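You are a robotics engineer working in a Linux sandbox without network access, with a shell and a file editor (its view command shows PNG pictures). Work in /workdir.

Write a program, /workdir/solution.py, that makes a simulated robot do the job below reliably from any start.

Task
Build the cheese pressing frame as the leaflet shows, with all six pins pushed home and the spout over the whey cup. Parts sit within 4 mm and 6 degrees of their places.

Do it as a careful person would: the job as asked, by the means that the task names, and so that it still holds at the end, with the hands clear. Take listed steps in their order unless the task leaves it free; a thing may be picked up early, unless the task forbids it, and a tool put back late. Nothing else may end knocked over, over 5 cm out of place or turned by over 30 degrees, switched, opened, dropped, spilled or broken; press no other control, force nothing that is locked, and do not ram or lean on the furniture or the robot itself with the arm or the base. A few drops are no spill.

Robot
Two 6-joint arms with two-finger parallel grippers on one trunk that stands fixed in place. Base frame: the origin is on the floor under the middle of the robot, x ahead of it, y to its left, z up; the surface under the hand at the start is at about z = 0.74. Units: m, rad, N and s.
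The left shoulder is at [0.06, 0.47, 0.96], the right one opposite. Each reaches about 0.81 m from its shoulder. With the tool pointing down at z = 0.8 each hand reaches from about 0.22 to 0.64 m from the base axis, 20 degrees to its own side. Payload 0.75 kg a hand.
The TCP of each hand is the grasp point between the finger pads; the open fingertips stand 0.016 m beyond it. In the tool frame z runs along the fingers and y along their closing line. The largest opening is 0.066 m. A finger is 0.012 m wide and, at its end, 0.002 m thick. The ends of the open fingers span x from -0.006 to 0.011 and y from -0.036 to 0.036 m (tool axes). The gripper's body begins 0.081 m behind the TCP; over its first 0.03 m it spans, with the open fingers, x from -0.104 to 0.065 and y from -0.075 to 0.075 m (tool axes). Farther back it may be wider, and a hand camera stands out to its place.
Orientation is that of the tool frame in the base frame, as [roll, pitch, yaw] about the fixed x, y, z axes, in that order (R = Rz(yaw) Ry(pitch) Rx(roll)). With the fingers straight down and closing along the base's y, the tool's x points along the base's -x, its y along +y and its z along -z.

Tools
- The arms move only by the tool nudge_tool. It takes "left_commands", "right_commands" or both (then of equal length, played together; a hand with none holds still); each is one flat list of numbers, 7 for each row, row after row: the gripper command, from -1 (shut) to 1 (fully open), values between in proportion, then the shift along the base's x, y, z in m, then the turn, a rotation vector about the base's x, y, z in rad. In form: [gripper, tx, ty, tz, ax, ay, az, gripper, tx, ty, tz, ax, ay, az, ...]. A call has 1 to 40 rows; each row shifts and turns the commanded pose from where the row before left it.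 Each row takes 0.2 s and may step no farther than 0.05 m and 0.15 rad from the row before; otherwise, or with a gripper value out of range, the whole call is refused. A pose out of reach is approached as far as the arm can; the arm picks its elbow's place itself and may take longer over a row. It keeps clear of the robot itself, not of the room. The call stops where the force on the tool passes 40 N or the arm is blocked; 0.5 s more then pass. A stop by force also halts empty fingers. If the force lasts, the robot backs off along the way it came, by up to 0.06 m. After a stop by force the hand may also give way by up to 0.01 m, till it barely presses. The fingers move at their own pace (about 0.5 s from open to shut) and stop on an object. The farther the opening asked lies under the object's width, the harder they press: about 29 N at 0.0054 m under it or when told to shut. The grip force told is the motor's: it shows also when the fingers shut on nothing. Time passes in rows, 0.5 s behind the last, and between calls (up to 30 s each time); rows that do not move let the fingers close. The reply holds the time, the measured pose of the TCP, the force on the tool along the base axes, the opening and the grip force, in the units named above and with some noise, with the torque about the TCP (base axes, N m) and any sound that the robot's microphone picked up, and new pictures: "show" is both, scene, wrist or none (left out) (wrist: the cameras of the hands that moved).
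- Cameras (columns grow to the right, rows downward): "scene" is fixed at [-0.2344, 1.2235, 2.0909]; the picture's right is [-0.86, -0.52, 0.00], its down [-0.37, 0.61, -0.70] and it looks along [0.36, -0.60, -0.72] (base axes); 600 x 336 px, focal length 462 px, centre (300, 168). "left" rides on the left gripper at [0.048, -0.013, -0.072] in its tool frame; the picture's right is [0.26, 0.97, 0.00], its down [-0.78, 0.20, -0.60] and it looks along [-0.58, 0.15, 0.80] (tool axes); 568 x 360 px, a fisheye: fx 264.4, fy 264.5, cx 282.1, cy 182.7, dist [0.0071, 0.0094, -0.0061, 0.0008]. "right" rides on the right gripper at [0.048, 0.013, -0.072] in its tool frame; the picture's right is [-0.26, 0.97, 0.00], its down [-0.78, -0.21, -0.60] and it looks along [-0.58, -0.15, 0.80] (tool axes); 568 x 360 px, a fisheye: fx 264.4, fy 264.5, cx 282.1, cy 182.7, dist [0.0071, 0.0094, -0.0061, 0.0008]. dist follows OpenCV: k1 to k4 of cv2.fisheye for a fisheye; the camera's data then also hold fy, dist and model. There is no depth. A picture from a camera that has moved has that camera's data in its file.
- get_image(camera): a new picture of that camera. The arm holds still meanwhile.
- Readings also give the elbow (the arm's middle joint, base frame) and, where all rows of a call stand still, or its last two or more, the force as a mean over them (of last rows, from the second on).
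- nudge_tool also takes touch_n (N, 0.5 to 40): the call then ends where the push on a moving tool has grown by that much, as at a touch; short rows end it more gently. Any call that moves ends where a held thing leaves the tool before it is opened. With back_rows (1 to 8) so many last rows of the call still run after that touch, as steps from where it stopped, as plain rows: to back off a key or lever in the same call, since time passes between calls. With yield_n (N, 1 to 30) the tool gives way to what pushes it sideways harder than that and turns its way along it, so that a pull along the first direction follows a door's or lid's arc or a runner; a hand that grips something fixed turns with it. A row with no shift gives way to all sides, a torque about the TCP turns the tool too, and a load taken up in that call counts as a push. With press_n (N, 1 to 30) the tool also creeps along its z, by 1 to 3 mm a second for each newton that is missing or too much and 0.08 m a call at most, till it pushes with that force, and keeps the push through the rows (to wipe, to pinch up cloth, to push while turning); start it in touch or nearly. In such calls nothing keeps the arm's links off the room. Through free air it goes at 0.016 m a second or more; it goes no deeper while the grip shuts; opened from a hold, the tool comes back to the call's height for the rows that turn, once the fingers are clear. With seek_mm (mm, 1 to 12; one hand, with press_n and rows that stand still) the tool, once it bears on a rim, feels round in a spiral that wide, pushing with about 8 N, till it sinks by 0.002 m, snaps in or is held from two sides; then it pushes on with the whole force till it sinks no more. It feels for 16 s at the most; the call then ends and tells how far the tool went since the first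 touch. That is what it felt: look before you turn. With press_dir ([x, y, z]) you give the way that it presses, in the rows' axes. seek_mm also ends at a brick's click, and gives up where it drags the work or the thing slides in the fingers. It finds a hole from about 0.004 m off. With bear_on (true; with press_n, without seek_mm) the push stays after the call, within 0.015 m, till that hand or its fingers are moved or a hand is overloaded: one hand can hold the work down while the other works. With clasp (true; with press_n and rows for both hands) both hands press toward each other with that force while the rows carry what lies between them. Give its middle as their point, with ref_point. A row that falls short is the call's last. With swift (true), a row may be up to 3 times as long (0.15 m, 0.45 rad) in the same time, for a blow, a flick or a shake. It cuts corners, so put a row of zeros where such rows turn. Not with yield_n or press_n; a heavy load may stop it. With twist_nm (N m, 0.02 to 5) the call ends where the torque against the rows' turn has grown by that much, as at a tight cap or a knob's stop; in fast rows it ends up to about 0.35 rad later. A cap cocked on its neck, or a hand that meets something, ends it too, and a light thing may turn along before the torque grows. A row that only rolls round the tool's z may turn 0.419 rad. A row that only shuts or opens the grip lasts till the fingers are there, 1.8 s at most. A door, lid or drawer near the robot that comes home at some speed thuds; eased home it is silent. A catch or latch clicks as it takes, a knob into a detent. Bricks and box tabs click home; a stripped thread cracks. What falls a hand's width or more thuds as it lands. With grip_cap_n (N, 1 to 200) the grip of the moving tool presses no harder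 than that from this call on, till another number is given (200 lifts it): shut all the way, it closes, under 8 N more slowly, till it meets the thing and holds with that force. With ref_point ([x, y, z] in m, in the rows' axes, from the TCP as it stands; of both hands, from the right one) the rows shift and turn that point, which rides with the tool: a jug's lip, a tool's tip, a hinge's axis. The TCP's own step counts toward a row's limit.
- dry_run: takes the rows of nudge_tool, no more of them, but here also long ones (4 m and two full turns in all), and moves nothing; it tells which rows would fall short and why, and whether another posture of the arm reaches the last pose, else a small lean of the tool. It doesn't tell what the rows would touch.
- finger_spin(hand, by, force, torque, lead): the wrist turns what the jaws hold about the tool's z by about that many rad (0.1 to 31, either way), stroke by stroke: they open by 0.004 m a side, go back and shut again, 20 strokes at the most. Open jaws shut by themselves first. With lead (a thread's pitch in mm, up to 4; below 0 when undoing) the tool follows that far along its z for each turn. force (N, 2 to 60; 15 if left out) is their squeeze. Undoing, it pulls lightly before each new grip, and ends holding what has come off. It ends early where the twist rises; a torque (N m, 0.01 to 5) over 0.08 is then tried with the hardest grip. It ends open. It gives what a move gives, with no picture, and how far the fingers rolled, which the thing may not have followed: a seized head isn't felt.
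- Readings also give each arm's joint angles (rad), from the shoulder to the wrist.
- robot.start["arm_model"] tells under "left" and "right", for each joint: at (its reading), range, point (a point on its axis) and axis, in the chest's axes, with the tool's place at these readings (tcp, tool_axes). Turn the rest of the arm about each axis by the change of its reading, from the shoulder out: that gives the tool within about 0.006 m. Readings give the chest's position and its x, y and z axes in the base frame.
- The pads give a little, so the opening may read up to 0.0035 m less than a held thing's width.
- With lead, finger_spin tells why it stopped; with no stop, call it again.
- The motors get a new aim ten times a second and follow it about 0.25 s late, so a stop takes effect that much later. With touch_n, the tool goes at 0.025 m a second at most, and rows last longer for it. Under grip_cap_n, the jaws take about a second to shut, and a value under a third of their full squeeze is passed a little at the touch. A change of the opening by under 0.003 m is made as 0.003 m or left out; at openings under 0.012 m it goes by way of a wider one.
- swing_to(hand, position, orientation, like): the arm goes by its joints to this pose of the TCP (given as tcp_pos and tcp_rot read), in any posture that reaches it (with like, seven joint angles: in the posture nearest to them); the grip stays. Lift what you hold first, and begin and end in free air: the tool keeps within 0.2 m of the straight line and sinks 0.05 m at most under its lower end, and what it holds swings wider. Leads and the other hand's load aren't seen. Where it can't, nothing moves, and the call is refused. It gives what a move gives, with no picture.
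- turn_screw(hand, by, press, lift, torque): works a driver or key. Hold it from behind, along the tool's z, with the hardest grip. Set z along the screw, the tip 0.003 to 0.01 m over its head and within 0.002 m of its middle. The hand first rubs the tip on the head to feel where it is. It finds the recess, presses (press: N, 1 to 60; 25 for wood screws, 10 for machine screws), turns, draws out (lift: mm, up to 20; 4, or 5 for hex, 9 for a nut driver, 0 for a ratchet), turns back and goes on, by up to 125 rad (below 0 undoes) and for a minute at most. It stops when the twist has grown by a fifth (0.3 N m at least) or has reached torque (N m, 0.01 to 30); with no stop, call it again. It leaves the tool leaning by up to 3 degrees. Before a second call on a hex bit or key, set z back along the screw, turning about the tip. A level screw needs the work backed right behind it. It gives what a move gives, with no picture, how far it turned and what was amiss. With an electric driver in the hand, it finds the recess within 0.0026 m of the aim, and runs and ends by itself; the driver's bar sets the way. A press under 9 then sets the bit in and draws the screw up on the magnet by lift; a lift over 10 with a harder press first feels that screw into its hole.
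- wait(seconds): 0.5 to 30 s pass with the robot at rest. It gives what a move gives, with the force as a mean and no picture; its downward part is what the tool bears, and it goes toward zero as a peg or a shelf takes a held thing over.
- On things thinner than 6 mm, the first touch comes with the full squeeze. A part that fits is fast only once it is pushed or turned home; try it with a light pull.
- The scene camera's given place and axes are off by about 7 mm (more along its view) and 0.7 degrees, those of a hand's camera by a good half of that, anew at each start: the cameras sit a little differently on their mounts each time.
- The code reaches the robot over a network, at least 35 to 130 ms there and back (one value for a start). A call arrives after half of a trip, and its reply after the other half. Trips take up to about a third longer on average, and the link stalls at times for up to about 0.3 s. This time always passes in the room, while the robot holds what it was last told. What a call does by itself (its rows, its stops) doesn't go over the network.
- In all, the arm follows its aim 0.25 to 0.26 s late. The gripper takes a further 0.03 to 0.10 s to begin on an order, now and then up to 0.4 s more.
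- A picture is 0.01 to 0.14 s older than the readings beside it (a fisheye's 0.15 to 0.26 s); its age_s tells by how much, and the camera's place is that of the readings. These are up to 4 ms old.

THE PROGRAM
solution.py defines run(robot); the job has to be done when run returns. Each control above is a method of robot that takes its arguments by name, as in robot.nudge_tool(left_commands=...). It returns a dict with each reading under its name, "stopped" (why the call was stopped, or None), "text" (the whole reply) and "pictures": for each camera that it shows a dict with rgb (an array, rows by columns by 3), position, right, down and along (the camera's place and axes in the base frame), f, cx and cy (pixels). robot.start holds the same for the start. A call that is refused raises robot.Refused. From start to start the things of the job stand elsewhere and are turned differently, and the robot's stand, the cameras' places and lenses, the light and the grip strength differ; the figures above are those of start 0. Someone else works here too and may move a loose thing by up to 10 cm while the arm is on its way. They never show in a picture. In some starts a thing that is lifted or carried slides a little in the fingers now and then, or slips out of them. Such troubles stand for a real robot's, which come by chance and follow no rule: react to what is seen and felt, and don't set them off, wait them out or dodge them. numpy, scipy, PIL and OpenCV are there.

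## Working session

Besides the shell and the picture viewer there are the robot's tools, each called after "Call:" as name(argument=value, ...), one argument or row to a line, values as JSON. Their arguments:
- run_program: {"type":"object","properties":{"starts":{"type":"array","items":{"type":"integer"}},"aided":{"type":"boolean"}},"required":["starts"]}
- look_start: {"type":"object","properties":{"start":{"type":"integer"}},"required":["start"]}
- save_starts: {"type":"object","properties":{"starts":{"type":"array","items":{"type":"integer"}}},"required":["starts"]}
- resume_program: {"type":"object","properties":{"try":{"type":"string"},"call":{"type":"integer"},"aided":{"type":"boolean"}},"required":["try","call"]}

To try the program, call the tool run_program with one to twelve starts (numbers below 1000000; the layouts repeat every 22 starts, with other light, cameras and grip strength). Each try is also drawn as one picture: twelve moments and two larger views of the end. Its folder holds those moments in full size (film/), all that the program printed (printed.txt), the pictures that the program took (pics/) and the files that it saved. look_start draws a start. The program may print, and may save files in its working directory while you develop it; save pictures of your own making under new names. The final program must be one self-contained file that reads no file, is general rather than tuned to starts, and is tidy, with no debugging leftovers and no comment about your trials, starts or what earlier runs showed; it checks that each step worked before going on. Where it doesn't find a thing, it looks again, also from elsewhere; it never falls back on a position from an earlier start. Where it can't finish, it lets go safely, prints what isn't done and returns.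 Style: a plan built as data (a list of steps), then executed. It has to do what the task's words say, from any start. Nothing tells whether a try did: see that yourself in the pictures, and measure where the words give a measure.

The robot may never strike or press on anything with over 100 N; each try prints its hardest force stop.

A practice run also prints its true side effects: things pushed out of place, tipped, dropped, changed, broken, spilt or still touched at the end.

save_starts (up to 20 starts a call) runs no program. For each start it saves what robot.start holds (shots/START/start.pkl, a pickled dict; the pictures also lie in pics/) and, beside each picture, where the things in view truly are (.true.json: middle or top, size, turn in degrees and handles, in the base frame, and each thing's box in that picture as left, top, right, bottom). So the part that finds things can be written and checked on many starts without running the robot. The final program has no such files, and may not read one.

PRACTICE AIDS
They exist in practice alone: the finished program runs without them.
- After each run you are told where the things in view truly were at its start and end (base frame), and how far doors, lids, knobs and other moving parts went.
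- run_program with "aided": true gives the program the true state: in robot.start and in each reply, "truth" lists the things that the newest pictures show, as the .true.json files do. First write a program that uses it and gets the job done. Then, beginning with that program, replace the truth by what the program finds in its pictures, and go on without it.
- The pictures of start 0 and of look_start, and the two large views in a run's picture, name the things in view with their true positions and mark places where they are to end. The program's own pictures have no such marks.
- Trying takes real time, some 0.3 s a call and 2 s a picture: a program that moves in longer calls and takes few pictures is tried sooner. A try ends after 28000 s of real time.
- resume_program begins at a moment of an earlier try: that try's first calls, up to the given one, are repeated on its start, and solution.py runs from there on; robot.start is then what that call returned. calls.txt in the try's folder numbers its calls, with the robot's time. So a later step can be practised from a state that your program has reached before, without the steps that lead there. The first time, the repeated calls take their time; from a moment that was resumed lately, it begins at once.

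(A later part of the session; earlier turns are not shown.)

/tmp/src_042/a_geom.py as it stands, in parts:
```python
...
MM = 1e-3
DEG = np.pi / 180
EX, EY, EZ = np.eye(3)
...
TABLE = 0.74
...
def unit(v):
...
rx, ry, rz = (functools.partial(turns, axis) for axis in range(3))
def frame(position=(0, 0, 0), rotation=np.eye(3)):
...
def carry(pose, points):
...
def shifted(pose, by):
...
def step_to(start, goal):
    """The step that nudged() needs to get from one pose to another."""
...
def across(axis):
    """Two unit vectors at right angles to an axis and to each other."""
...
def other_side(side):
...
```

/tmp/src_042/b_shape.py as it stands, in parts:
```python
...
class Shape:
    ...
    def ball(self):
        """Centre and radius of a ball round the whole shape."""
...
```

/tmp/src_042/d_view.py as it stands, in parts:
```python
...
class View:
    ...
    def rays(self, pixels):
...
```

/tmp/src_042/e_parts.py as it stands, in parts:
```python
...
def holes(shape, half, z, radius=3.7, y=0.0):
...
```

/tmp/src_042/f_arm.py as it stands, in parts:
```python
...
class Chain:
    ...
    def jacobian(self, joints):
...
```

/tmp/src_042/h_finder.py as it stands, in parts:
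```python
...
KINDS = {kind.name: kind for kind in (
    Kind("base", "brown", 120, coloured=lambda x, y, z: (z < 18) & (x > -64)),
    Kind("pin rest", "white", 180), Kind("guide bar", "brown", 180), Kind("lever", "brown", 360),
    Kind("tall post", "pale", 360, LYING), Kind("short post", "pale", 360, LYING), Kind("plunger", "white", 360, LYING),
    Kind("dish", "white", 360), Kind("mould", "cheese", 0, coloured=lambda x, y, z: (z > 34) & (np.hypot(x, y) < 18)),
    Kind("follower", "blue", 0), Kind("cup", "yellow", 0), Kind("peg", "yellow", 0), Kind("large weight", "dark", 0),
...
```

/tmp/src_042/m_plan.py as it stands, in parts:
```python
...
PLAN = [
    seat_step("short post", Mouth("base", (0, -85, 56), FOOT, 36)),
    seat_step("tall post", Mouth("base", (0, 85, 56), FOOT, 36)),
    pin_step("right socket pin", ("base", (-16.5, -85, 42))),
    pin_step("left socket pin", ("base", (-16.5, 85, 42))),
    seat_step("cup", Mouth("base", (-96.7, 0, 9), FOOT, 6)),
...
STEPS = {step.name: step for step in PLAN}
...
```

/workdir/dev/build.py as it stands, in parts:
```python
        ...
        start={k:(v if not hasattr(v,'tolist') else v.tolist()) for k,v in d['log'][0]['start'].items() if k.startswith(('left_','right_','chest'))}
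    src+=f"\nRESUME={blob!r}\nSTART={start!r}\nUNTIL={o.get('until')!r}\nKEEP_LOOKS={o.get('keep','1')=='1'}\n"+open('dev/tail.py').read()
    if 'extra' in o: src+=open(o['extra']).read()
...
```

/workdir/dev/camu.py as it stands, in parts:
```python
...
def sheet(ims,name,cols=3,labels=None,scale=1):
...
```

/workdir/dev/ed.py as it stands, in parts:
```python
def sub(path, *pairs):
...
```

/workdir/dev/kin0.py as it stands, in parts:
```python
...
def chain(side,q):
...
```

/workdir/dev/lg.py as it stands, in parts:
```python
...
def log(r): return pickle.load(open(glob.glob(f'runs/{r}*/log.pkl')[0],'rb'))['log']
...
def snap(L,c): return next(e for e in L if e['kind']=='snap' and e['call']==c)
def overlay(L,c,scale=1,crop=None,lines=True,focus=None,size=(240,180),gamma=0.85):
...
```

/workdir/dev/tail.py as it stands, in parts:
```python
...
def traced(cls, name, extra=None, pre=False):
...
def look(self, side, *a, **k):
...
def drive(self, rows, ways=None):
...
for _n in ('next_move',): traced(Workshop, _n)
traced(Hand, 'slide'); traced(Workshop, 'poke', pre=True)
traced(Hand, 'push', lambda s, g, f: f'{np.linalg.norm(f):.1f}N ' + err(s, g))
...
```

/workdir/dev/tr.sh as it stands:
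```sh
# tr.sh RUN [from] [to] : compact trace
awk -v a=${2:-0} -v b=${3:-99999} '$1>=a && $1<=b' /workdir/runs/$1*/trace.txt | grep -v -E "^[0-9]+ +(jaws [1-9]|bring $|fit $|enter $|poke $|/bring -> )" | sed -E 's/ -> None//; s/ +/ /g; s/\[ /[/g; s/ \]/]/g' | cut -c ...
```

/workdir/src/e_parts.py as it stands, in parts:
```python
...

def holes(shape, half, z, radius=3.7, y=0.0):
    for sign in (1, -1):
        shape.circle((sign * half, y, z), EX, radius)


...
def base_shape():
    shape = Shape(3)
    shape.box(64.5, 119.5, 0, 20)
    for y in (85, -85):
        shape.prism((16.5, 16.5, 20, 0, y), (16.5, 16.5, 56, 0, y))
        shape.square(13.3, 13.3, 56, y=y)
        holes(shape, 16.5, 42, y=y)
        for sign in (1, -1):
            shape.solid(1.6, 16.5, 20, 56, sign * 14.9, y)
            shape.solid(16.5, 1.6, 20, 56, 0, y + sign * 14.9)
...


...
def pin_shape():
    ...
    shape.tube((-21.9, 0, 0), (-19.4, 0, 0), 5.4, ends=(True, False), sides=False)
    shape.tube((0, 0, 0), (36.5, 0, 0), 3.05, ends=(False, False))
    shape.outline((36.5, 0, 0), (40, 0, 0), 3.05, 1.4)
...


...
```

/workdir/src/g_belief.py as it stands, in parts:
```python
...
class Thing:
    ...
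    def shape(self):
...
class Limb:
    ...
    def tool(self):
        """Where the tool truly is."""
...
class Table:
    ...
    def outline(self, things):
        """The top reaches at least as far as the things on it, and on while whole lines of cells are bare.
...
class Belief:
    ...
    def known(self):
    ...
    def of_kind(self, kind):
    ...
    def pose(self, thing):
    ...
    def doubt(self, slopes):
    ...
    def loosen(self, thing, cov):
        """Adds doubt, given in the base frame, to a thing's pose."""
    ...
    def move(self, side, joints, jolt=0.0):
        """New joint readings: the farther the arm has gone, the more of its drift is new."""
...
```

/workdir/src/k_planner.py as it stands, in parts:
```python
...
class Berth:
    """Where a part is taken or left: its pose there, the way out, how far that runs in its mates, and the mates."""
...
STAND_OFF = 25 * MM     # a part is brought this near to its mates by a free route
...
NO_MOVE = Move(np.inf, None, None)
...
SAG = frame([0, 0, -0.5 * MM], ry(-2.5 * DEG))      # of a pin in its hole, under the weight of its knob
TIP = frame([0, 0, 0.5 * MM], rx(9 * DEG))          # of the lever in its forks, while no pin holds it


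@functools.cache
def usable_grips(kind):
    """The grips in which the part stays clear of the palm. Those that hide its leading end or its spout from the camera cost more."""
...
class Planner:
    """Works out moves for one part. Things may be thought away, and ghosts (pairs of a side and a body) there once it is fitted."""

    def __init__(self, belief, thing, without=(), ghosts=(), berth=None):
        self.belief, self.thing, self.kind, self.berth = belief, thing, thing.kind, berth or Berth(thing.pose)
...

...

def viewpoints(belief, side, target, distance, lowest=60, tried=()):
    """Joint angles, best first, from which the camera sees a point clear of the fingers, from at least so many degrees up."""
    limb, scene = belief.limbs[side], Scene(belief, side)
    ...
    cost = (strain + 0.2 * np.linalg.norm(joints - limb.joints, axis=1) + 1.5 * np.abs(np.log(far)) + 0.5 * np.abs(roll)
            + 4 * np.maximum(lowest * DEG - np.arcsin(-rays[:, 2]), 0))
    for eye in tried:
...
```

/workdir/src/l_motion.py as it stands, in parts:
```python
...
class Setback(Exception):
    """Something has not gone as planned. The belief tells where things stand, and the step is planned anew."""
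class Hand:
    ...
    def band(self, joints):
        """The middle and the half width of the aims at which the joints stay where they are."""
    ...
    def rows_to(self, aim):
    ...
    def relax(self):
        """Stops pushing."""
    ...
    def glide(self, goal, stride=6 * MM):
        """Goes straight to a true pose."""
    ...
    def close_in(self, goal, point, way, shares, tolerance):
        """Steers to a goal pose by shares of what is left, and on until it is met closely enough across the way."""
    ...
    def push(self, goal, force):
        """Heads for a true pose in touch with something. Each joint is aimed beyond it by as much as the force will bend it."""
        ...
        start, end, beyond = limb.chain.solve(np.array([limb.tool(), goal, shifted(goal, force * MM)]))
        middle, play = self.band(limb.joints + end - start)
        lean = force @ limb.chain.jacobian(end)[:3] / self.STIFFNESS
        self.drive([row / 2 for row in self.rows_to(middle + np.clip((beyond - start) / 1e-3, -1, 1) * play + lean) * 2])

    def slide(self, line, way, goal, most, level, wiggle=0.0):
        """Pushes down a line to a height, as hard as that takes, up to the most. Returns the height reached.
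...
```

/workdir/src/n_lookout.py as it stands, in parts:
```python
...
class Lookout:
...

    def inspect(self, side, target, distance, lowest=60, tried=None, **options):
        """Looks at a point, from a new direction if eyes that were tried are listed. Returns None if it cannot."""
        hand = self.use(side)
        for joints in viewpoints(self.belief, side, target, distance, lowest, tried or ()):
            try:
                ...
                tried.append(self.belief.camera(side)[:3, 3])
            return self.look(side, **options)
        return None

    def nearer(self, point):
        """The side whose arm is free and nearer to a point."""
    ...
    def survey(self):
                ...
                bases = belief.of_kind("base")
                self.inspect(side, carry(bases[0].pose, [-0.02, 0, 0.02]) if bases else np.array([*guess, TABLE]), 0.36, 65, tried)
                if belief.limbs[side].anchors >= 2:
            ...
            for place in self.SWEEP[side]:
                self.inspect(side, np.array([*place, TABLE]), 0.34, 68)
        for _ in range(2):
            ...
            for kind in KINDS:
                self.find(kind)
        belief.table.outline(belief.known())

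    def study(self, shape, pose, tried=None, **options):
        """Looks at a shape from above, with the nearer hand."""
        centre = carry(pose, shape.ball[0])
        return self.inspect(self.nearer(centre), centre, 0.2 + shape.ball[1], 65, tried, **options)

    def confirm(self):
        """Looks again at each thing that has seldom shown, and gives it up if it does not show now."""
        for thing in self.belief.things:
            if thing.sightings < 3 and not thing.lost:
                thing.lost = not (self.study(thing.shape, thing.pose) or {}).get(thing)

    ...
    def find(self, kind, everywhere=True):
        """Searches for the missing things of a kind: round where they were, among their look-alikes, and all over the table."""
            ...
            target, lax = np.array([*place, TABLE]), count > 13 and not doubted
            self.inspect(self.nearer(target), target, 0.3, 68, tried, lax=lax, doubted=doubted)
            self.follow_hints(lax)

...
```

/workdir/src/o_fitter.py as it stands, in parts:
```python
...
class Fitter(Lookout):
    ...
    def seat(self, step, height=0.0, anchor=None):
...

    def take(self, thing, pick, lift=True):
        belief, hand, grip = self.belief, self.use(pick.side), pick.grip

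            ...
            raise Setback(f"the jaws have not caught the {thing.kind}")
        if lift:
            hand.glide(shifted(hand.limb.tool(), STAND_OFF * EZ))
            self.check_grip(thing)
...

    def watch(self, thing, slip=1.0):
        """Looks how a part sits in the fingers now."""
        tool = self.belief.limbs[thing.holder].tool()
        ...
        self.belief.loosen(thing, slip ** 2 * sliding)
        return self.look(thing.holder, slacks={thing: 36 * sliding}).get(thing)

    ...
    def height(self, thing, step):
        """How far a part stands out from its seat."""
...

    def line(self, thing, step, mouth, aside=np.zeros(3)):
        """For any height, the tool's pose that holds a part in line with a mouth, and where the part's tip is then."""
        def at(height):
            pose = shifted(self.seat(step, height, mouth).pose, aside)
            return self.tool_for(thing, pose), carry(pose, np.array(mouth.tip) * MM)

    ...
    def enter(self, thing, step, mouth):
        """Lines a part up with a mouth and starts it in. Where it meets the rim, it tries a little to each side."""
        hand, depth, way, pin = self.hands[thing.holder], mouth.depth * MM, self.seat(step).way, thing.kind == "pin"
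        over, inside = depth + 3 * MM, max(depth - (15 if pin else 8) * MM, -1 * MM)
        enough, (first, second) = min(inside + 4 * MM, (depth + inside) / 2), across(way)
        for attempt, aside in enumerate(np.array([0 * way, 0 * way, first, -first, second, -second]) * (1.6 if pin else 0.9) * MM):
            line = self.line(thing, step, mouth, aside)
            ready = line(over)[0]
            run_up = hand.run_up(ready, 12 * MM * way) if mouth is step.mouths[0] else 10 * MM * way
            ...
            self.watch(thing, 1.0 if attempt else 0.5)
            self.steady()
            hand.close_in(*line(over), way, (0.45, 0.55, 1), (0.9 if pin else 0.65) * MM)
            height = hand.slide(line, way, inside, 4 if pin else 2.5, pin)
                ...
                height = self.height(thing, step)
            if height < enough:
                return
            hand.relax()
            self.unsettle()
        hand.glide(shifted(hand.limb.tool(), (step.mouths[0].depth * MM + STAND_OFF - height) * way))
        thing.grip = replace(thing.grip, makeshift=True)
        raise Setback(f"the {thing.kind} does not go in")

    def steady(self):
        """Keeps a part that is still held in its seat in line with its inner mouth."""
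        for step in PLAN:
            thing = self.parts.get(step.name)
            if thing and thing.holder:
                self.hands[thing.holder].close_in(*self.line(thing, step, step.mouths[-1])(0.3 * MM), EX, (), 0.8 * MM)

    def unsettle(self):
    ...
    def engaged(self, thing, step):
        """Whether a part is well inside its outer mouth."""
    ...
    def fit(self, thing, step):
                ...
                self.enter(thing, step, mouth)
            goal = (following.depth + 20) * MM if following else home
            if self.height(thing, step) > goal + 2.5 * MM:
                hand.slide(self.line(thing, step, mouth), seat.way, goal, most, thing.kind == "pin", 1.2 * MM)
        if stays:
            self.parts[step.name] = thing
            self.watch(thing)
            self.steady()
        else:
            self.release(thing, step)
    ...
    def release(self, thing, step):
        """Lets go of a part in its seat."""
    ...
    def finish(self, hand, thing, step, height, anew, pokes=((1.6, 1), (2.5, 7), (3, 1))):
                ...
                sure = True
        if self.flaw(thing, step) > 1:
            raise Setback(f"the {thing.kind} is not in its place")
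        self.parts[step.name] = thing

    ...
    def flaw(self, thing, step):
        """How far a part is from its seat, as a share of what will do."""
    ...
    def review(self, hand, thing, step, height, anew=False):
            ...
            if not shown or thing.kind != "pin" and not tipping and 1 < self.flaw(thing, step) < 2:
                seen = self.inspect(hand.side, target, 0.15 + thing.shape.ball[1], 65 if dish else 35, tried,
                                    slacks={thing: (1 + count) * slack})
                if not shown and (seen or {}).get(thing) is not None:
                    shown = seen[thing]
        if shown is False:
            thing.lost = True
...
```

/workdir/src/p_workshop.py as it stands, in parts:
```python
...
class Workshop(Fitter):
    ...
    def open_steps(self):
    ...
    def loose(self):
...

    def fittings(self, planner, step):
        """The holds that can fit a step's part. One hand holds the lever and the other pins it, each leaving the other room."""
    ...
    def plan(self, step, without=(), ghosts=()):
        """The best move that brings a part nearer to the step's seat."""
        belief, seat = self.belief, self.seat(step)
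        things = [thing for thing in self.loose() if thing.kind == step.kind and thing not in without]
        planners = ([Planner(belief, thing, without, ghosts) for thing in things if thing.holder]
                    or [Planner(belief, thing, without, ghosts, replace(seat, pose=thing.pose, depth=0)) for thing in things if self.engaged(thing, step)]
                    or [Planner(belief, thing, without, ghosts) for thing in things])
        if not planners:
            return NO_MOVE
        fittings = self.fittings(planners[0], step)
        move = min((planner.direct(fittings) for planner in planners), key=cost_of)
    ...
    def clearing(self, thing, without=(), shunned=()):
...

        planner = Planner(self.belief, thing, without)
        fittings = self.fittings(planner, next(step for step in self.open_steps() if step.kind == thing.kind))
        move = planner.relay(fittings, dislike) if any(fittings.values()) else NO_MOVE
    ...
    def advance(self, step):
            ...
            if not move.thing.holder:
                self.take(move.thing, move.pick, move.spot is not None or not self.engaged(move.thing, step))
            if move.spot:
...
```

View /workdir/v/a.png

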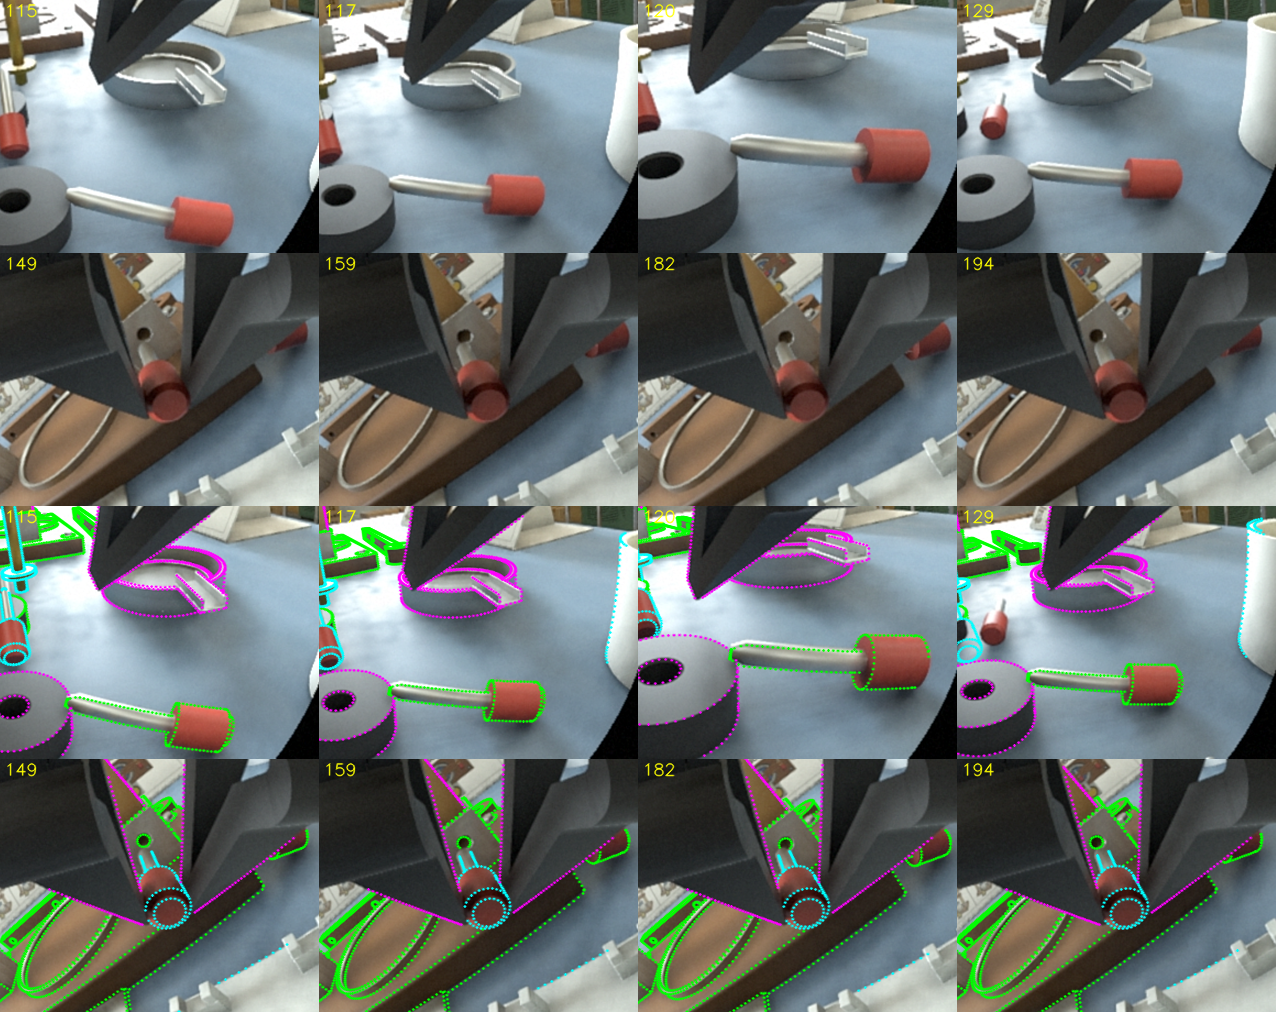

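```bash
cd /workdir && python - <<'EOF'
import sys; sys.path.insert(0,'/workdir/dev')
from lg import *
L=log('044')
for c in (35,43,111,115,117,120):
    try: s=snap(L,c)
    except StopIteration: continue
    print(c,[(np.round(p[:3,3]*1e3).astype(int).tolist(),np.round(p[:3,0],2).tolist(),v) for k,p,v,h in s['things'] if k=='pin' and abs(p[0,3]-0.45)<0.04 and abs(p[1,3]+0.09)<0.04])
EOF
python dev/lg.py 044 143 149 194 both s=3.2 c=3 f=held:10,0,0 w=130,130 >/dev/null
```

```text
35 [([457, -98, 751], [-0.17, 0.97, 0.15], None)]
43 [([456, -98, 751], [-0.17, 0.97, 0.15], None)]
111 [([456, -98, 751], [-0.17, 0.97, 0.15], None)]
115 [([458, -103, 757], [-0.05, 0.97, 0.22], True)]
117 [([458, -103, 757], [-0.04, 0.97, 0.22], True)]
120 [([458, -103, 757], [-0.02, 0.97, 0.23], True)]
```

View /workdir/v/a.png

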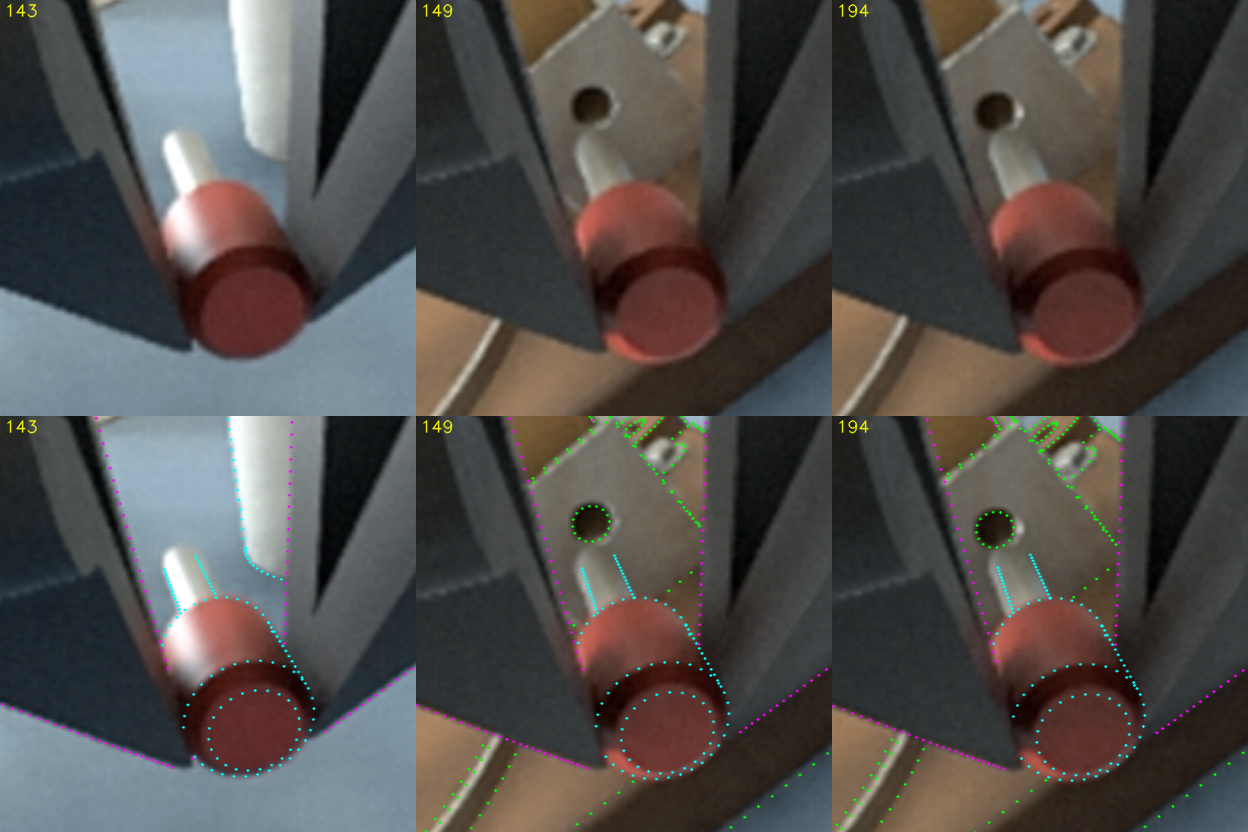

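```bash
cd /workdir && bash dev/tr.sh 044 148 203 | cut -c1-100 | grep "steer\|glide\|0.4N"; python - <<'EOF'
import sys; sys.path.insert(0,'/workdir/dev')
from lg import *
print(across(np.array([-1.,0,0])))
ims=[]
for r,cs in (('044',None),('038',None),('037',None)):
    L=log(r); n=0
    for e in L:
        if e['kind']=='snap' and any(t[3]==e['side'] and t[0]=='pin' for t in e['things']):
            pin=next(t[1] for t in e['things'] if t[3]==e['side']); base=next(t[1] for t in e['things'] if t[0]=='base')
            for y in (85,-85):
                h=carry(base,np.array([-16.5,y,42])*MM)
                if np.linalg.norm(carry(pin,[0.04,0,0])-h)<0.05 and n<4 and e['call'] not in (147,159,172,182):
                    n+=1
                    for l in (False,True): ims.append((l,overlay(L,e['call'],7,lines=l,focus=('base',(-16.5,y,42)),size=(30,30),gamma=0.7),f"{r}:{e['call']}"))
ims=[i for i in ims if not i[0]][:6]+[i for i in ims if i[0]][:6]+[i for i in ims if not i[0]][6:]+[i for i in ims if i[0]][6:]
sheet([i[1] for i in ims],'v/a.png',6,[i[2] for i in ims])
EOF
```

```text
148 glide err[-1.2 1.6 0.7 0.2 0. -0.]
150 steer err[0.7 -1.6 -1.1 0.1 0.4 -0.2]
151 steer err[0.2 0.8 0.6 0.4 0.3 -0.1]
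152 steer err[-0.3 -0. -0.5 0.4 0.3 -0.2]
153 push 0.4N err[-6.7 3.4 -1. 0.1 0.4 0.5]
158 glide err[0.5 -0.1 1.5 -0.3 0.2 0.2]
160 steer err[-1.6 -0.7 -0.9 0.4 0.3 0.5]
161 steer err[-2.7 -0.4 0.3 0.8 0.1 0.5]
162 steer err[-3.4 -1.9 -0.3 1.1 0. 0.6]
163 steer err[-3. -1.2 0.2 1.4 -0.3 0.7]
164 steer err[-1.3 1.2 2.4 1.6 -0.2 0.7]
165 steer err[0.4 1. -0.1 1.5 -0.2 0.7]
166 push 0.4N err[-7.4 3.1 -1.1 -0.4 0.5 0.4]
171 glide err[0.6 -1.2 0.4 -0.2 0.3 -0.4]
173 steer err[-3.4 -0.5 -1.1 0.3 -0.1 -0.2]
174 steer err[-0.8 -1.7 0.5 0.8 -0.2 -0.3]
175 steer err[-0.9 0.3 -0.1 1.2 -0.4 -0.2]
176 push 0.4N err[-6.1 4.1 -1.6 0. -0.1 1.]
181 glide err[0.4 0.5 1.3 -0.2 -0.3 0.4]
183 steer err[-1.3 -1.2 -0.1 0.1 -0.2 0.4]
184 steer err[-1.7 -0.8 1. 0.5 -0.3 0.4]
185 steer err[-5.2 -1.2 -0.5 1. -0.5 0.6]
186 steer err[0.3 2.4 0.6 1.2 -0.7 0.7]
187 steer err[0.4 0.4 0. 0.7 -0.5 0.3]
188 push 0.4N err[-7.4 4.9 -0.6 0.2 -0. 0.8]
193 glide err[-0.7 -0.6 -0.5 0. -0.2 0.2]
195 steer err[-3. -2.5 -3.2 0.3 -0.1 0.3]
196 steer err[-1.8 0.7 4.8 0.4 -0.3 0.4]
197 steer err[-0. 1.3 0.7 1. -0.6 0.4]
198 steer err[2.1 0.4 1.1 1.1 -0.7 0.3]
199 steer err[2.1 1.3 1.5 1.3 -0.8 0.5]
200 steer err[2.7 0.3 -0.3 1.3 -0.8 0.2]
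201 steer err[1.9 0.9 -1.1 1.3 -0.7 0.2]
202 push 0.4N err[-0.9 -0.5 -0.3 0. -0.2 0.2]
(array([ 0.,  0., -1.]), array([-0., -1., -0.]))
```

View /workdir/v/a.png

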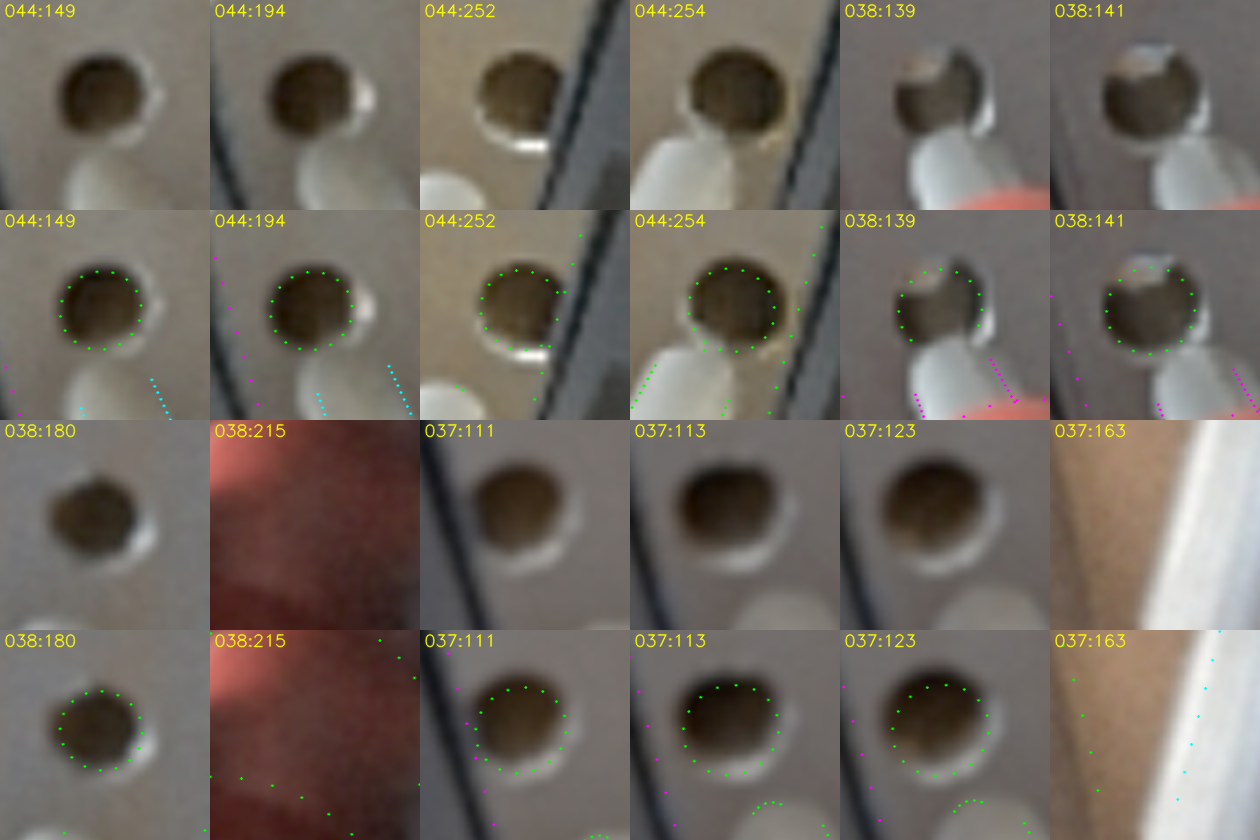

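```bash
cd /workdir && python - <<'EOF'
import sys; sys.path.insert(0,'/workdir/dev')
from lg import *
ims=[]
H=[('short post',(-10.6,0,142.2)),('tall post',(-10.6,0,142.2)),('tall post',(-10.6,0,180.6)),('plunger',(-9.7,0,104)),('lever',(-5.4,85,10.8))]
for r in ('044','034','038'):
    L=log(r)
    for kind,at in H:
        best=None
        for e in L:
            if e['kind']=='snap' and any(t[3]==e['side'] and t[0]=='pin' for t in e['things']):
                pin=next(t[1] for t in e['things'] if t[3]==e['side']); m=[t[1] for t in e['things'] if t[0]==kind]
                if not m: continue
                h=carry(m[0],np.array(at)*MM); d=np.linalg.norm(carry(pin,[0.04,0,0])-h)
                if 0.018<d<0.034 and (best is None or d>best[0]): best=(d,e['call'])
        if best:
            for l in (False,True): ims.append((l,overlay(L,best[1],6,lines=l,focus=(kind,at),size=(34,34),gamma=0.7),f"{r}:{best[1]} {kind[:4]}"))
a=[i for i in ims if not i[0]]; b=[i for i in ims if i[0]]
ims=a[:6]+b[:6]+a[6:12]+b[6:12]
sheet([i[1] for i in ims],'v/a.png',6,[i[2] for i in ims])
EOF
sed -n 1,110p src/b_shape.py
```

```text
# ---------------------------------------------------------------- shapes

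class Shape:
    """The edges and solids of a rigid thing in its own frame. It is described in mm and kept in m."""

    def __init__(self, spacing=2.0):
        self.spacing = spacing
        self.points, self.tangents, self.corners = np.zeros((0, 3)), np.zeros((0, 3)), np.zeros((0, 3))
        self.boxes, self.tubes, self.hulls, self.rounds = [], [], [], []

    def _add(self, points, tangents):
        self.points = np.vstack([self.points, points * MM])
        self.tangents = np.vstack([self.tangents, np.broadcast_to(tangents, points.shape)])

    def _stations(self, length):
        count = max(1, round(length / self.spacing))
        return ((np.arange(count) + 0.5) / count)[:, None]

    def line(self, a, b):
        a, b = np.array(a, float), np.array(b, float)
        self._add(a + (b - a) * self._stations(np.linalg.norm(b - a)), unit(b - a))

    def square(self, half_x, half_y, z, x=0.0, y=0.0):
        corners = [(x + i * half_x, y + j * half_y, z) for i, j in ((1, 1), (-1, 1), (-1, -1), (1, -1))]
        for k in range(4):
            self.line(corners[k - 1], corners[k])
        return corners

    def prism(self, low, high):
        """The edges of an upright prism or frustum between two squares, given as for square()."""
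        for a, b in zip(self.square(*low), self.square(*high)):
            self.line(a, b)

    def circle(self, centre, axis, radius):
        u, v = across(np.array(axis, float))
        angle = 2 * np.pi * self._stations(max(2 * np.pi * radius, 16 * self.spacing))
        self._add(centre + radius * (np.cos(angle) * u + np.sin(angle) * v), np.cos(angle) * v - np.sin(angle) * u)

    def solid(self, half_x, half_y, z0, z1, x=0.0, y=0.0):
        centre, half = np.array([x, y, (z0 + z1) / 2]) * MM, np.array([half_x, half_y, (z1 - z0) / 2]) * MM
        self.boxes.append((centre, half))
        self.corners = np.vstack([self.corners, centre + half * np.array(list(itertools.product((1, -1), repeat=3)))])

    def hull(self, corners):
        self.hulls.append(np.unique(ConvexHull(np.array(corners) * MM).equations.round(7), axis=0))
        self.corners = np.vstack([self.corners, np.array(corners) * MM])

    def box(self, half_x, half_y, z0, z1, x=0.0, y=0.0):
        self.solid(half_x, half_y, z0, z1, x, y)
        self.prism((half_x, half_y, z0, x, y), (half_x, half_y, z1, x, y))

    def outline(self, a, b, radius_a, radius_b):
        """A cylinder or cone, whose two outlines depend on where it is seen from."""
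        a, b = np.array(a, float), np.array(b, float)
        along = self._stations(np.linalg.norm(b - a))
        self.rounds.append(((a + (b - a) * along) * MM, unit(b - a), (radius_a + (radius_b - radius_a) * along) * MM))

    def tube(self, a, b, radius, bore=0.0, ends=(True, True), sides=True):
        a, b = np.array(a, float), np.array(b, float)
        axis = unit(b - a)
        self.tubes.append(((a + b) / 2 * MM, axis, np.linalg.norm(b - a) / 2 * MM, radius * MM, bore * MM))
        if sides:
            self.outline(a, b, radius, radius)
        for end, shown in zip((a, b), ends):
            for r in (radius, bore):
                if shown and r:
                    self.circle(end, axis, r)

    def disc(self, z0, z1, radius, bore=0.0, x=0.0, y=0.0, **options):
        self.tube((x, y, z0), (x, y, z1), radius, bore, **options)

    def edges(self, eye):
        """Points and tangents of all edges and outlines as seen from an eye, hidden ones included."""
        points, tangents = [self.points], [self.tangents]
        for centres, axis, radii in self.rounds:
            offset = eye - centres
            offset -= (offset @ axis)[:, None] * axis
            ratio = np.clip(radii / (np.linalg.norm(offset, axis=1, keepdims=True) + 1e-9), 0, 1)
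            towards = unit(offset)
            for sign in (1, -1):
                points.append(centres + radii * (ratio * towards + sign * np.sqrt(1 - ratio ** 2) * np.cross(axis, towards)))
                tangents.append(np.broadcast_to(axis, centres.shape))
        return np.vstack(points), np.vstack(tangents)

    def skeleton(self):
        """Points on all edges and corners, and along the sides of the round parts."""
        outlines = [self.edges(eye)[0][len(self.points):] for eye in 5 * np.eye(3) + 0.1]
        return np.vstack([self.points, self.corners] + outlines)

    def bounds(self):
        return np.array([self.skeleton.min(0), self.skeleton.max(0)])

    def ball(self):
        """Centre and radius of a ball round the whole shape."""
        centre = self.bounds.mean(0)
        return centre, np.linalg.norm(self.skeleton - centre, axis=1).max() + 3 * MM

    def sections(self):
        """The middles of a few sections along the shape's length."""
        low, high = self.bounds
        length = (high - low) * (np.arange(3) == np.argmax(high - low))
        count = int(np.clip(length.max() / 0.024, 2, 9))
        return (low + high) / 2 + ((np.arange(count) + 0.5) / count - 0.5)[:, None] * length
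```

View /workdir/v/a.png

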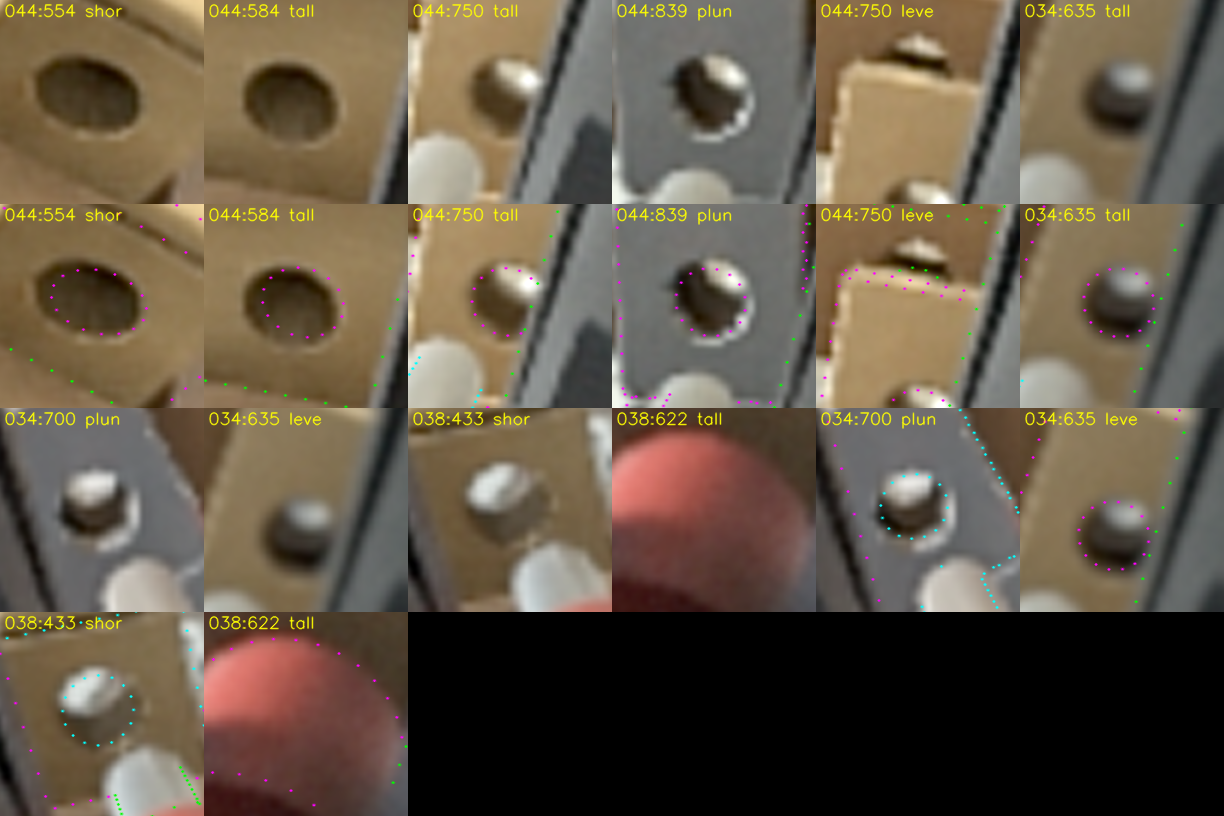

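```bash
cd /workdir && cat > /tmp/e4.py <<'EOF'
import sys; sys.path.insert(0,'dev')
from ed import sub
sub('src/e_parts.py','radius=3.7, y=0.0','radius=4.2, y=0.0','holes(shape, 16.5, 42, y=y)','holes(shape, 16.5, 42, 4.5, y)',
'''(36.5, 0, 0), 3.05, ends=(False, False))''','''(36.5, 0, 0), 3.05, ends=(False, True))''')
sub('src/l_motion.py',
'''        middle, play = self.band(limb.joints + end - start)
        lean = force @ limb.chain.jacobian(end)[:3] / self.STIFFNESS
        self.drive([row / 2 for row in self.rows_to(middle + np.clip((beyond - start) / 1e-3, -1, 1) * play + lean) * 2])
''','''        ways = np.clip((beyond - start) / 1e-3, -1, 1)
        here, there = (middle + ways * play for middle, play in map(self.band, (limb.joints, limb.joints + end - start)))
        taking_up = self.rows_to(np.where(ways * (here - self.aim) > 0, here, self.aim))
        lean = force @ limb.chain.jacobian(end)[:3] / self.STIFFNESS
        self.drive(taking_up + [row / 2 for row in self.rows_to(there + lean) * 2])
''')
sub('src/k_planner.py',
'''def viewpoints(belief, side, target, distance, lowest=60, tried=()):
    """Joint angles, best first, from which the camera sees a point clear of the fingers, from at least so many degrees up."""''',
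'''def viewpoints(belief, side, target, distance, within, tried, axis):
    """Joint angles, best first, from which the camera sees a point clear of the fingers, from within some degrees of an axis."""''',
'''4 * np.maximum(lowest * DEG - np.arcsin(-rays[:, 2]), 0))''','''4 * np.maximum(np.arccos(np.clip(-rays @ axis, -1, 1)) - within * DEG, 0))''',
'''TIP = frame([0, 0, 0.5 * MM], rx(9 * DEG))          # of the lever in its forks, while no pin holds it
''','''TIP = frame([0, 0, 0.5 * MM], rx(9 * DEG))          # of the lever in its forks, while no pin holds it
PIVOT = np.array([0, 85, 10.8]) * MM
RAISED = frame(PIVOT, rx(-3 * DEG)) @ frame(-PIVOT)     # the lever as it is held for its first pin: it bears on the tall post alone
FRONT = unit(np.array([-1, 0, 0.6]))
''')
sub('src/n_lookout.py',
'''    def inspect(self, side, target, distance, lowest=60, tried=None, **options):
        """Looks at a point, from a new direction if eyes that were tried are listed. Returns None if it cannot."""''',
'''    def inspect(self, side, target, distance, within, tried=None, axis=EZ, **options):
        """Looks at a point, from a new direction if eyes that were tried are listed. Returns what look() does, if it can."""''',
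'''viewpoints(self.belief, side, target, distance, lowest, tried or ())''','''viewpoints(self.belief, side, target, distance, within, tried or (), axis)''',
'''            return self.look(side, **options)
        return None
''','''            return self.look(side, **options)
        return {}
''',
'''0.36, 65, tried)''','''0.36, 25, tried)''','''0.34, 68)''','''0.34, 22)''','''0.2 + shape.ball[1], 65, tried''','''0.2 + shape.ball[1], 25, tried''',
'''0.3, 68, tried''','''0.3, 22, tried''',
'''not (self.study(thing.shape, thing.pose) or {}).get(thing)''','''not self.study(thing.shape, thing.pose).get(thing)''',
'''                self.find(kind)
        belief.table.outline(belief.known())
''','''                self.find(kind)
        belief.table.outline(belief.known())
        for pin in belief.of_kind("pin"):
            self.gauge(pin)

    def gauge(self, pin):
        """Looks from both sides at a pin that leans on something, since its height is hard to tell from above."""
        if abs(pin.pose[2, 0]) > 0.07 or pin.pose[2, 3] > TABLE + 10 * MM:
            self.belief.loosen(pin, KINDS["pin"].doubt(4 * MM))
            for sign in (1, -1):
                self.inspect(self.nearer(pin.pose[:3, 3]), pin.pose[:3, 3], 0.17, 20, axis=unit(sign * pin.pose[:3, 1] + 1.2 * EZ))
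''')
sub('src/o_fitter.py',
'''    def take(self, thing, pick, lift=True):
''','''    def take(self, thing, pick, berth=None):
        """Grips a part, and draws it out of its berth if that is given."""
''',
'''        if lift:
            hand.glide(shifted(hand.limb.tool(), STAND_OFF * EZ))''','''        if berth:
            hand.glide(shifted(hand.limb.tool(), (berth.depth + STAND_OFF) * berth.way))''',
'''    def watch(self, thing, slip=1.0):
        """Looks how a part sits in the fingers now."""''','''    def watch(self, thing, slip=1.0, side=None):
        """Looks how a part sits in the fingers now, with the same hand unless a side is given."""''',
'''        return self.look(thing.holder, slacks={thing: 36 * sliding}).get(thing)''','''        return self.look(side or thing.holder, slacks={thing: 36 * sliding}).get(thing)''',
'''    def line(self, thing, step, mouth, aside=np.zeros(3)):''','''    def line(self, thing, step, mouth, aside=np.zeros(3), lean=np.eye(4)):''',
'''            pose = shifted(self.seat(step, height, mouth).pose, aside)
''','''            pose = shifted(self.seat(step, height, mouth).pose, aside) @ lean
''',
'''        """Lines a part up with a mouth and starts it in. Where it meets the rim, it tries a little to each side."""''',
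'''        """Lines a part up with a mouth and starts it in. Where it meets the rim, it tries a little to each side, against its slip first."""''',
'''        over, inside = depth + 3 * MM, max''','''        over, inside = depth + (4 if pin else 3) * MM, max''',
'''        enough, (first, second) = min(inside + 4 * MM, (depth + inside) / 2), across(way)
        for attempt, aside in enumerate(np.array([0 * way, 0 * way, first, -first, second, -second]) * (1.6 if pin else 0.9) * MM):
            line = self.line(thing, step, mouth, aside)
''','''        enough, slip = min(inside + 4 * MM, (depth + inside) / 2), np.zeros(3)
        for attempt, (back, aside) in enumerate(((0, 0), (1, 0), (0, 1), (0, -1), (-1, 0), (0, 0))):
            line = self.line(thing, step, mouth, (aside * np.cross(way, slip) - back * slip) * (2 if pin else 0.9) * MM)
''',
'''            self.steady()
            hand.close_in''','''            self.steady(hand.side)
            hand.close_in''',
'''            if height < enough:
                return
            hand.relax()
''','''            if height < enough:
                return
            if not attempt:
                slip = unit(-hand.miss(*line(height)))
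            hand.relax()
''',
'''    def steady(self):
        """Keeps a part that is still held in its seat in line with its inner mouth."""
        for step in PLAN:
            thing = self.parts.get(step.name)
            if thing and thing.holder:
                self.hands[thing.holder].close_in(*self.line(thing, step, step.mouths[-1])(0.3 * MM), EX, (), 0.8 * MM)
''','''    def steady(self, side):
        """While the lever is held for its pin, brings its hole in line with the post's, as the other hand's camera sees it."""
        thing, step = self.parts.get("lever"), STEPS["lever"]
        if not (thing and thing.holder):
            return
        hand, line = self.hands[thing.holder], self.line(thing, step, step.mouths[-1], lean=RAISED)
        for slack in (1, 1.2, 1.4, 1.7, 2.2):
            miss, droop = hand.miss(*line(0)), step_to(hand.limb.tool(), line(0)[0])[3]
            if abs(miss[1]) < slack * MM and -1.3 * slack * MM < miss[2] < 3 * MM and droop > -2 * DEG:
                return
            if abs(droop) > 1 * DEG:
                hand.push(line(2 * MM)[0], -0.1 * EZ)
            hand.close_in(*line(-1 * MM), EX, (), 0.7 * MM)
            self.watch(thing, 1.0, side)
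        self.release(thing, step)
        raise Setback("the lever does not line up with the post")
''',
'''            goal = (following.depth + 20) * MM if following else home
            if self.height(thing, step) > goal + 2.5 * MM:
                hand.slide(self.line(thing, step, mouth), seat.way, goal, most, thing.kind == "pin", 1.2 * MM)
        if stays:
            self.parts[step.name] = thing
            self.watch(thing)
            self.steady()
        else:''','''            goal, lean = (following.depth + 20) * MM if following else home, RAISED if stays and not following else np.eye(4)
            if self.height(thing, step) > goal + 2.5 * MM:
                hand.slide(self.line(thing, step, mouth, lean=lean), seat.way, goal, most, thing.kind == "pin", 1.2 * MM)
        if stays:
            self.parts[step.name], side = thing, other_side(hand.side)
            self.watch(thing, 2.0)
            self.inspect(side, carry(seat.pose, 0.6 * PIVOT), 0.2, 20, axis=FRONT)
            self.watch(thing, 2.0, side)
            self.steady(side)
        else:''',
'''        if self.flaw(thing, step) > 1:
            raise Setback''','''        if self.flaw(thing, step) > 1:
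            self.parts.pop(step.until, None)
            raise Setback''',
'''                seen = self.inspect(hand.side, target, 0.15 + thing.shape.ball[1], 65 if dish else 35, tried,
                                    slacks={thing: (1 + count) * slack})
                if not shown and (seen or {}).get(thing) is not None:
                    shown = seen[thing]
''','''                side, within, axis = (self.nearer(target), 20, FRONT) if step.until else (hand.side, 25 if dish else 55, EZ)
                seen = self.inspect(side, target, 0.15 + thing.shape.ball[1], within, tried, axis, slacks={thing: (1 + count) * slack})
                if not shown and seen.get(thing) is not None:
                    shown = seen[thing]
''')
sub('src/p_workshop.py',
'''    def fittings(self, planner, step):''','''    def berth_of(self, thing):
        """Where a loose thing is: on the table, or some way into a seat."""
        for step in self.open_steps():
            if step.kind == thing.kind and not thing.holder and self.engaged(thing, step):
                return replace(self.seat(step), pose=thing.pose, depth=step.mouths[0].depth * MM - self.height(thing, step))
        return Berth(thing.pose)

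    def fittings(self, planner, step):''',
'''        belief, seat = self.belief, self.seat(step)
        things = [thing for thing in self.loose() if thing.kind == step.kind and thing not in without]
        planners = ([Planner(belief, thing, without, ghosts) for thing in things if thing.holder]
                    or [Planner(belief, thing, without, ghosts, replace(seat, pose=thing.pose, depth=0)) for thing in things if self.engaged(thing, step)]
                    or [Planner(belief, thing, without, ghosts) for thing in things])
        if not planners:
            return NO_MOVE
''','''        things = [thing for thing in self.loose() if thing.kind == step.kind and thing not in without]
        things = [thing for thing in things if thing.holder] or [thing for thing in things if self.engaged(thing, step)] or things
        planners = [Planner(self.belief, thing, without, ghosts, self.berth_of(thing)) for thing in things]
        if not planners:
            return NO_MOVE
''',
'''        planner = Planner(self.belief, thing, without)
        fittings''','''        planner = Planner(self.belief, thing, without, berth=self.berth_of(thing))
        fittings''',
'''self.take(move.thing, move.pick, move.spot is not None or not self.engaged(move.thing, step))''',
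'''self.take(move.thing, move.pick, self.berth_of(move.thing) if move.spot or not self.engaged(move.thing, step) else None)''')
sub('dev/tail.py',"traced(Hand, 'slide');","traced(Workshop, 'steady', pre=True); traced(Hand, 'slide');")
sub('dev/plan1.py','lift=True','berth=None')
EOF
python /tmp/e4.py && python dev/build.py && sed -n 1,130p src/a_geom.py | grep -n "def unit" -A4; grep -n "inspect(\|viewpoints(" src/*.py dev/x*.py | cut -c1-170
```

```text
28:def unit(v):
29-    v = np.asarray(v, float)
30-    return v / (np.linalg.norm(v, axis=-1, keepdims=True) + 1e-12)
31-
32-
src/k_planner.py:273:def viewpoints(belief, side, target, distance, within, tried, axis):
src/n_lookout.py:56:    def inspect(self, side, target, distance, within, tried=None, axis=EZ, **options):
src/n_lookout.py:59:        for joints in viewpoints(self.belief, side, target, distance, within, tried or (), axis):
src/n_lookout.py:82:                self.inspect(side, carry(bases[0].pose, [-0.02, 0, 0.02]) if bases else np.array([*guess, TABLE]), 0.36, 25, tried)
src/n_lookout.py:88:                self.inspect(side, np.array([*place, TABLE]), 0.34, 22)
src/n_lookout.py:104:                self.inspect(self.nearer(pin.pose[:3, 3]), pin.pose[:3, 3], 0.17, 20, axis=unit(sign * pin.pose[:3, 1] + 1.2 * EZ))
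src/n_lookout.py:109:        return self.inspect(self.nearer(centre), centre, 0.2 + shape.ball[1], 25, tried, **options)
src/n_lookout.py:140:            self.inspect(self.nearer(target), target, 0.3, 22, tried, lax=lax, doubted=doubted)
src/o_fitter.py:211:            self.inspect(side, carry(seat.pose, 0.6 * PIVOT), 0.2, 20, axis=FRONT)
src/o_fitter.py:294:                seen = self.inspect(side, target, 0.15 + thing.shape.ball[1], within, tried, axis, slacks={thing: (1 + count) * slack})
dev/x6.py:17:        self.inspect(side, carry(thing.pose, [0, 0, 0]), 0.15, 75); tell('  above', side, thing)
```

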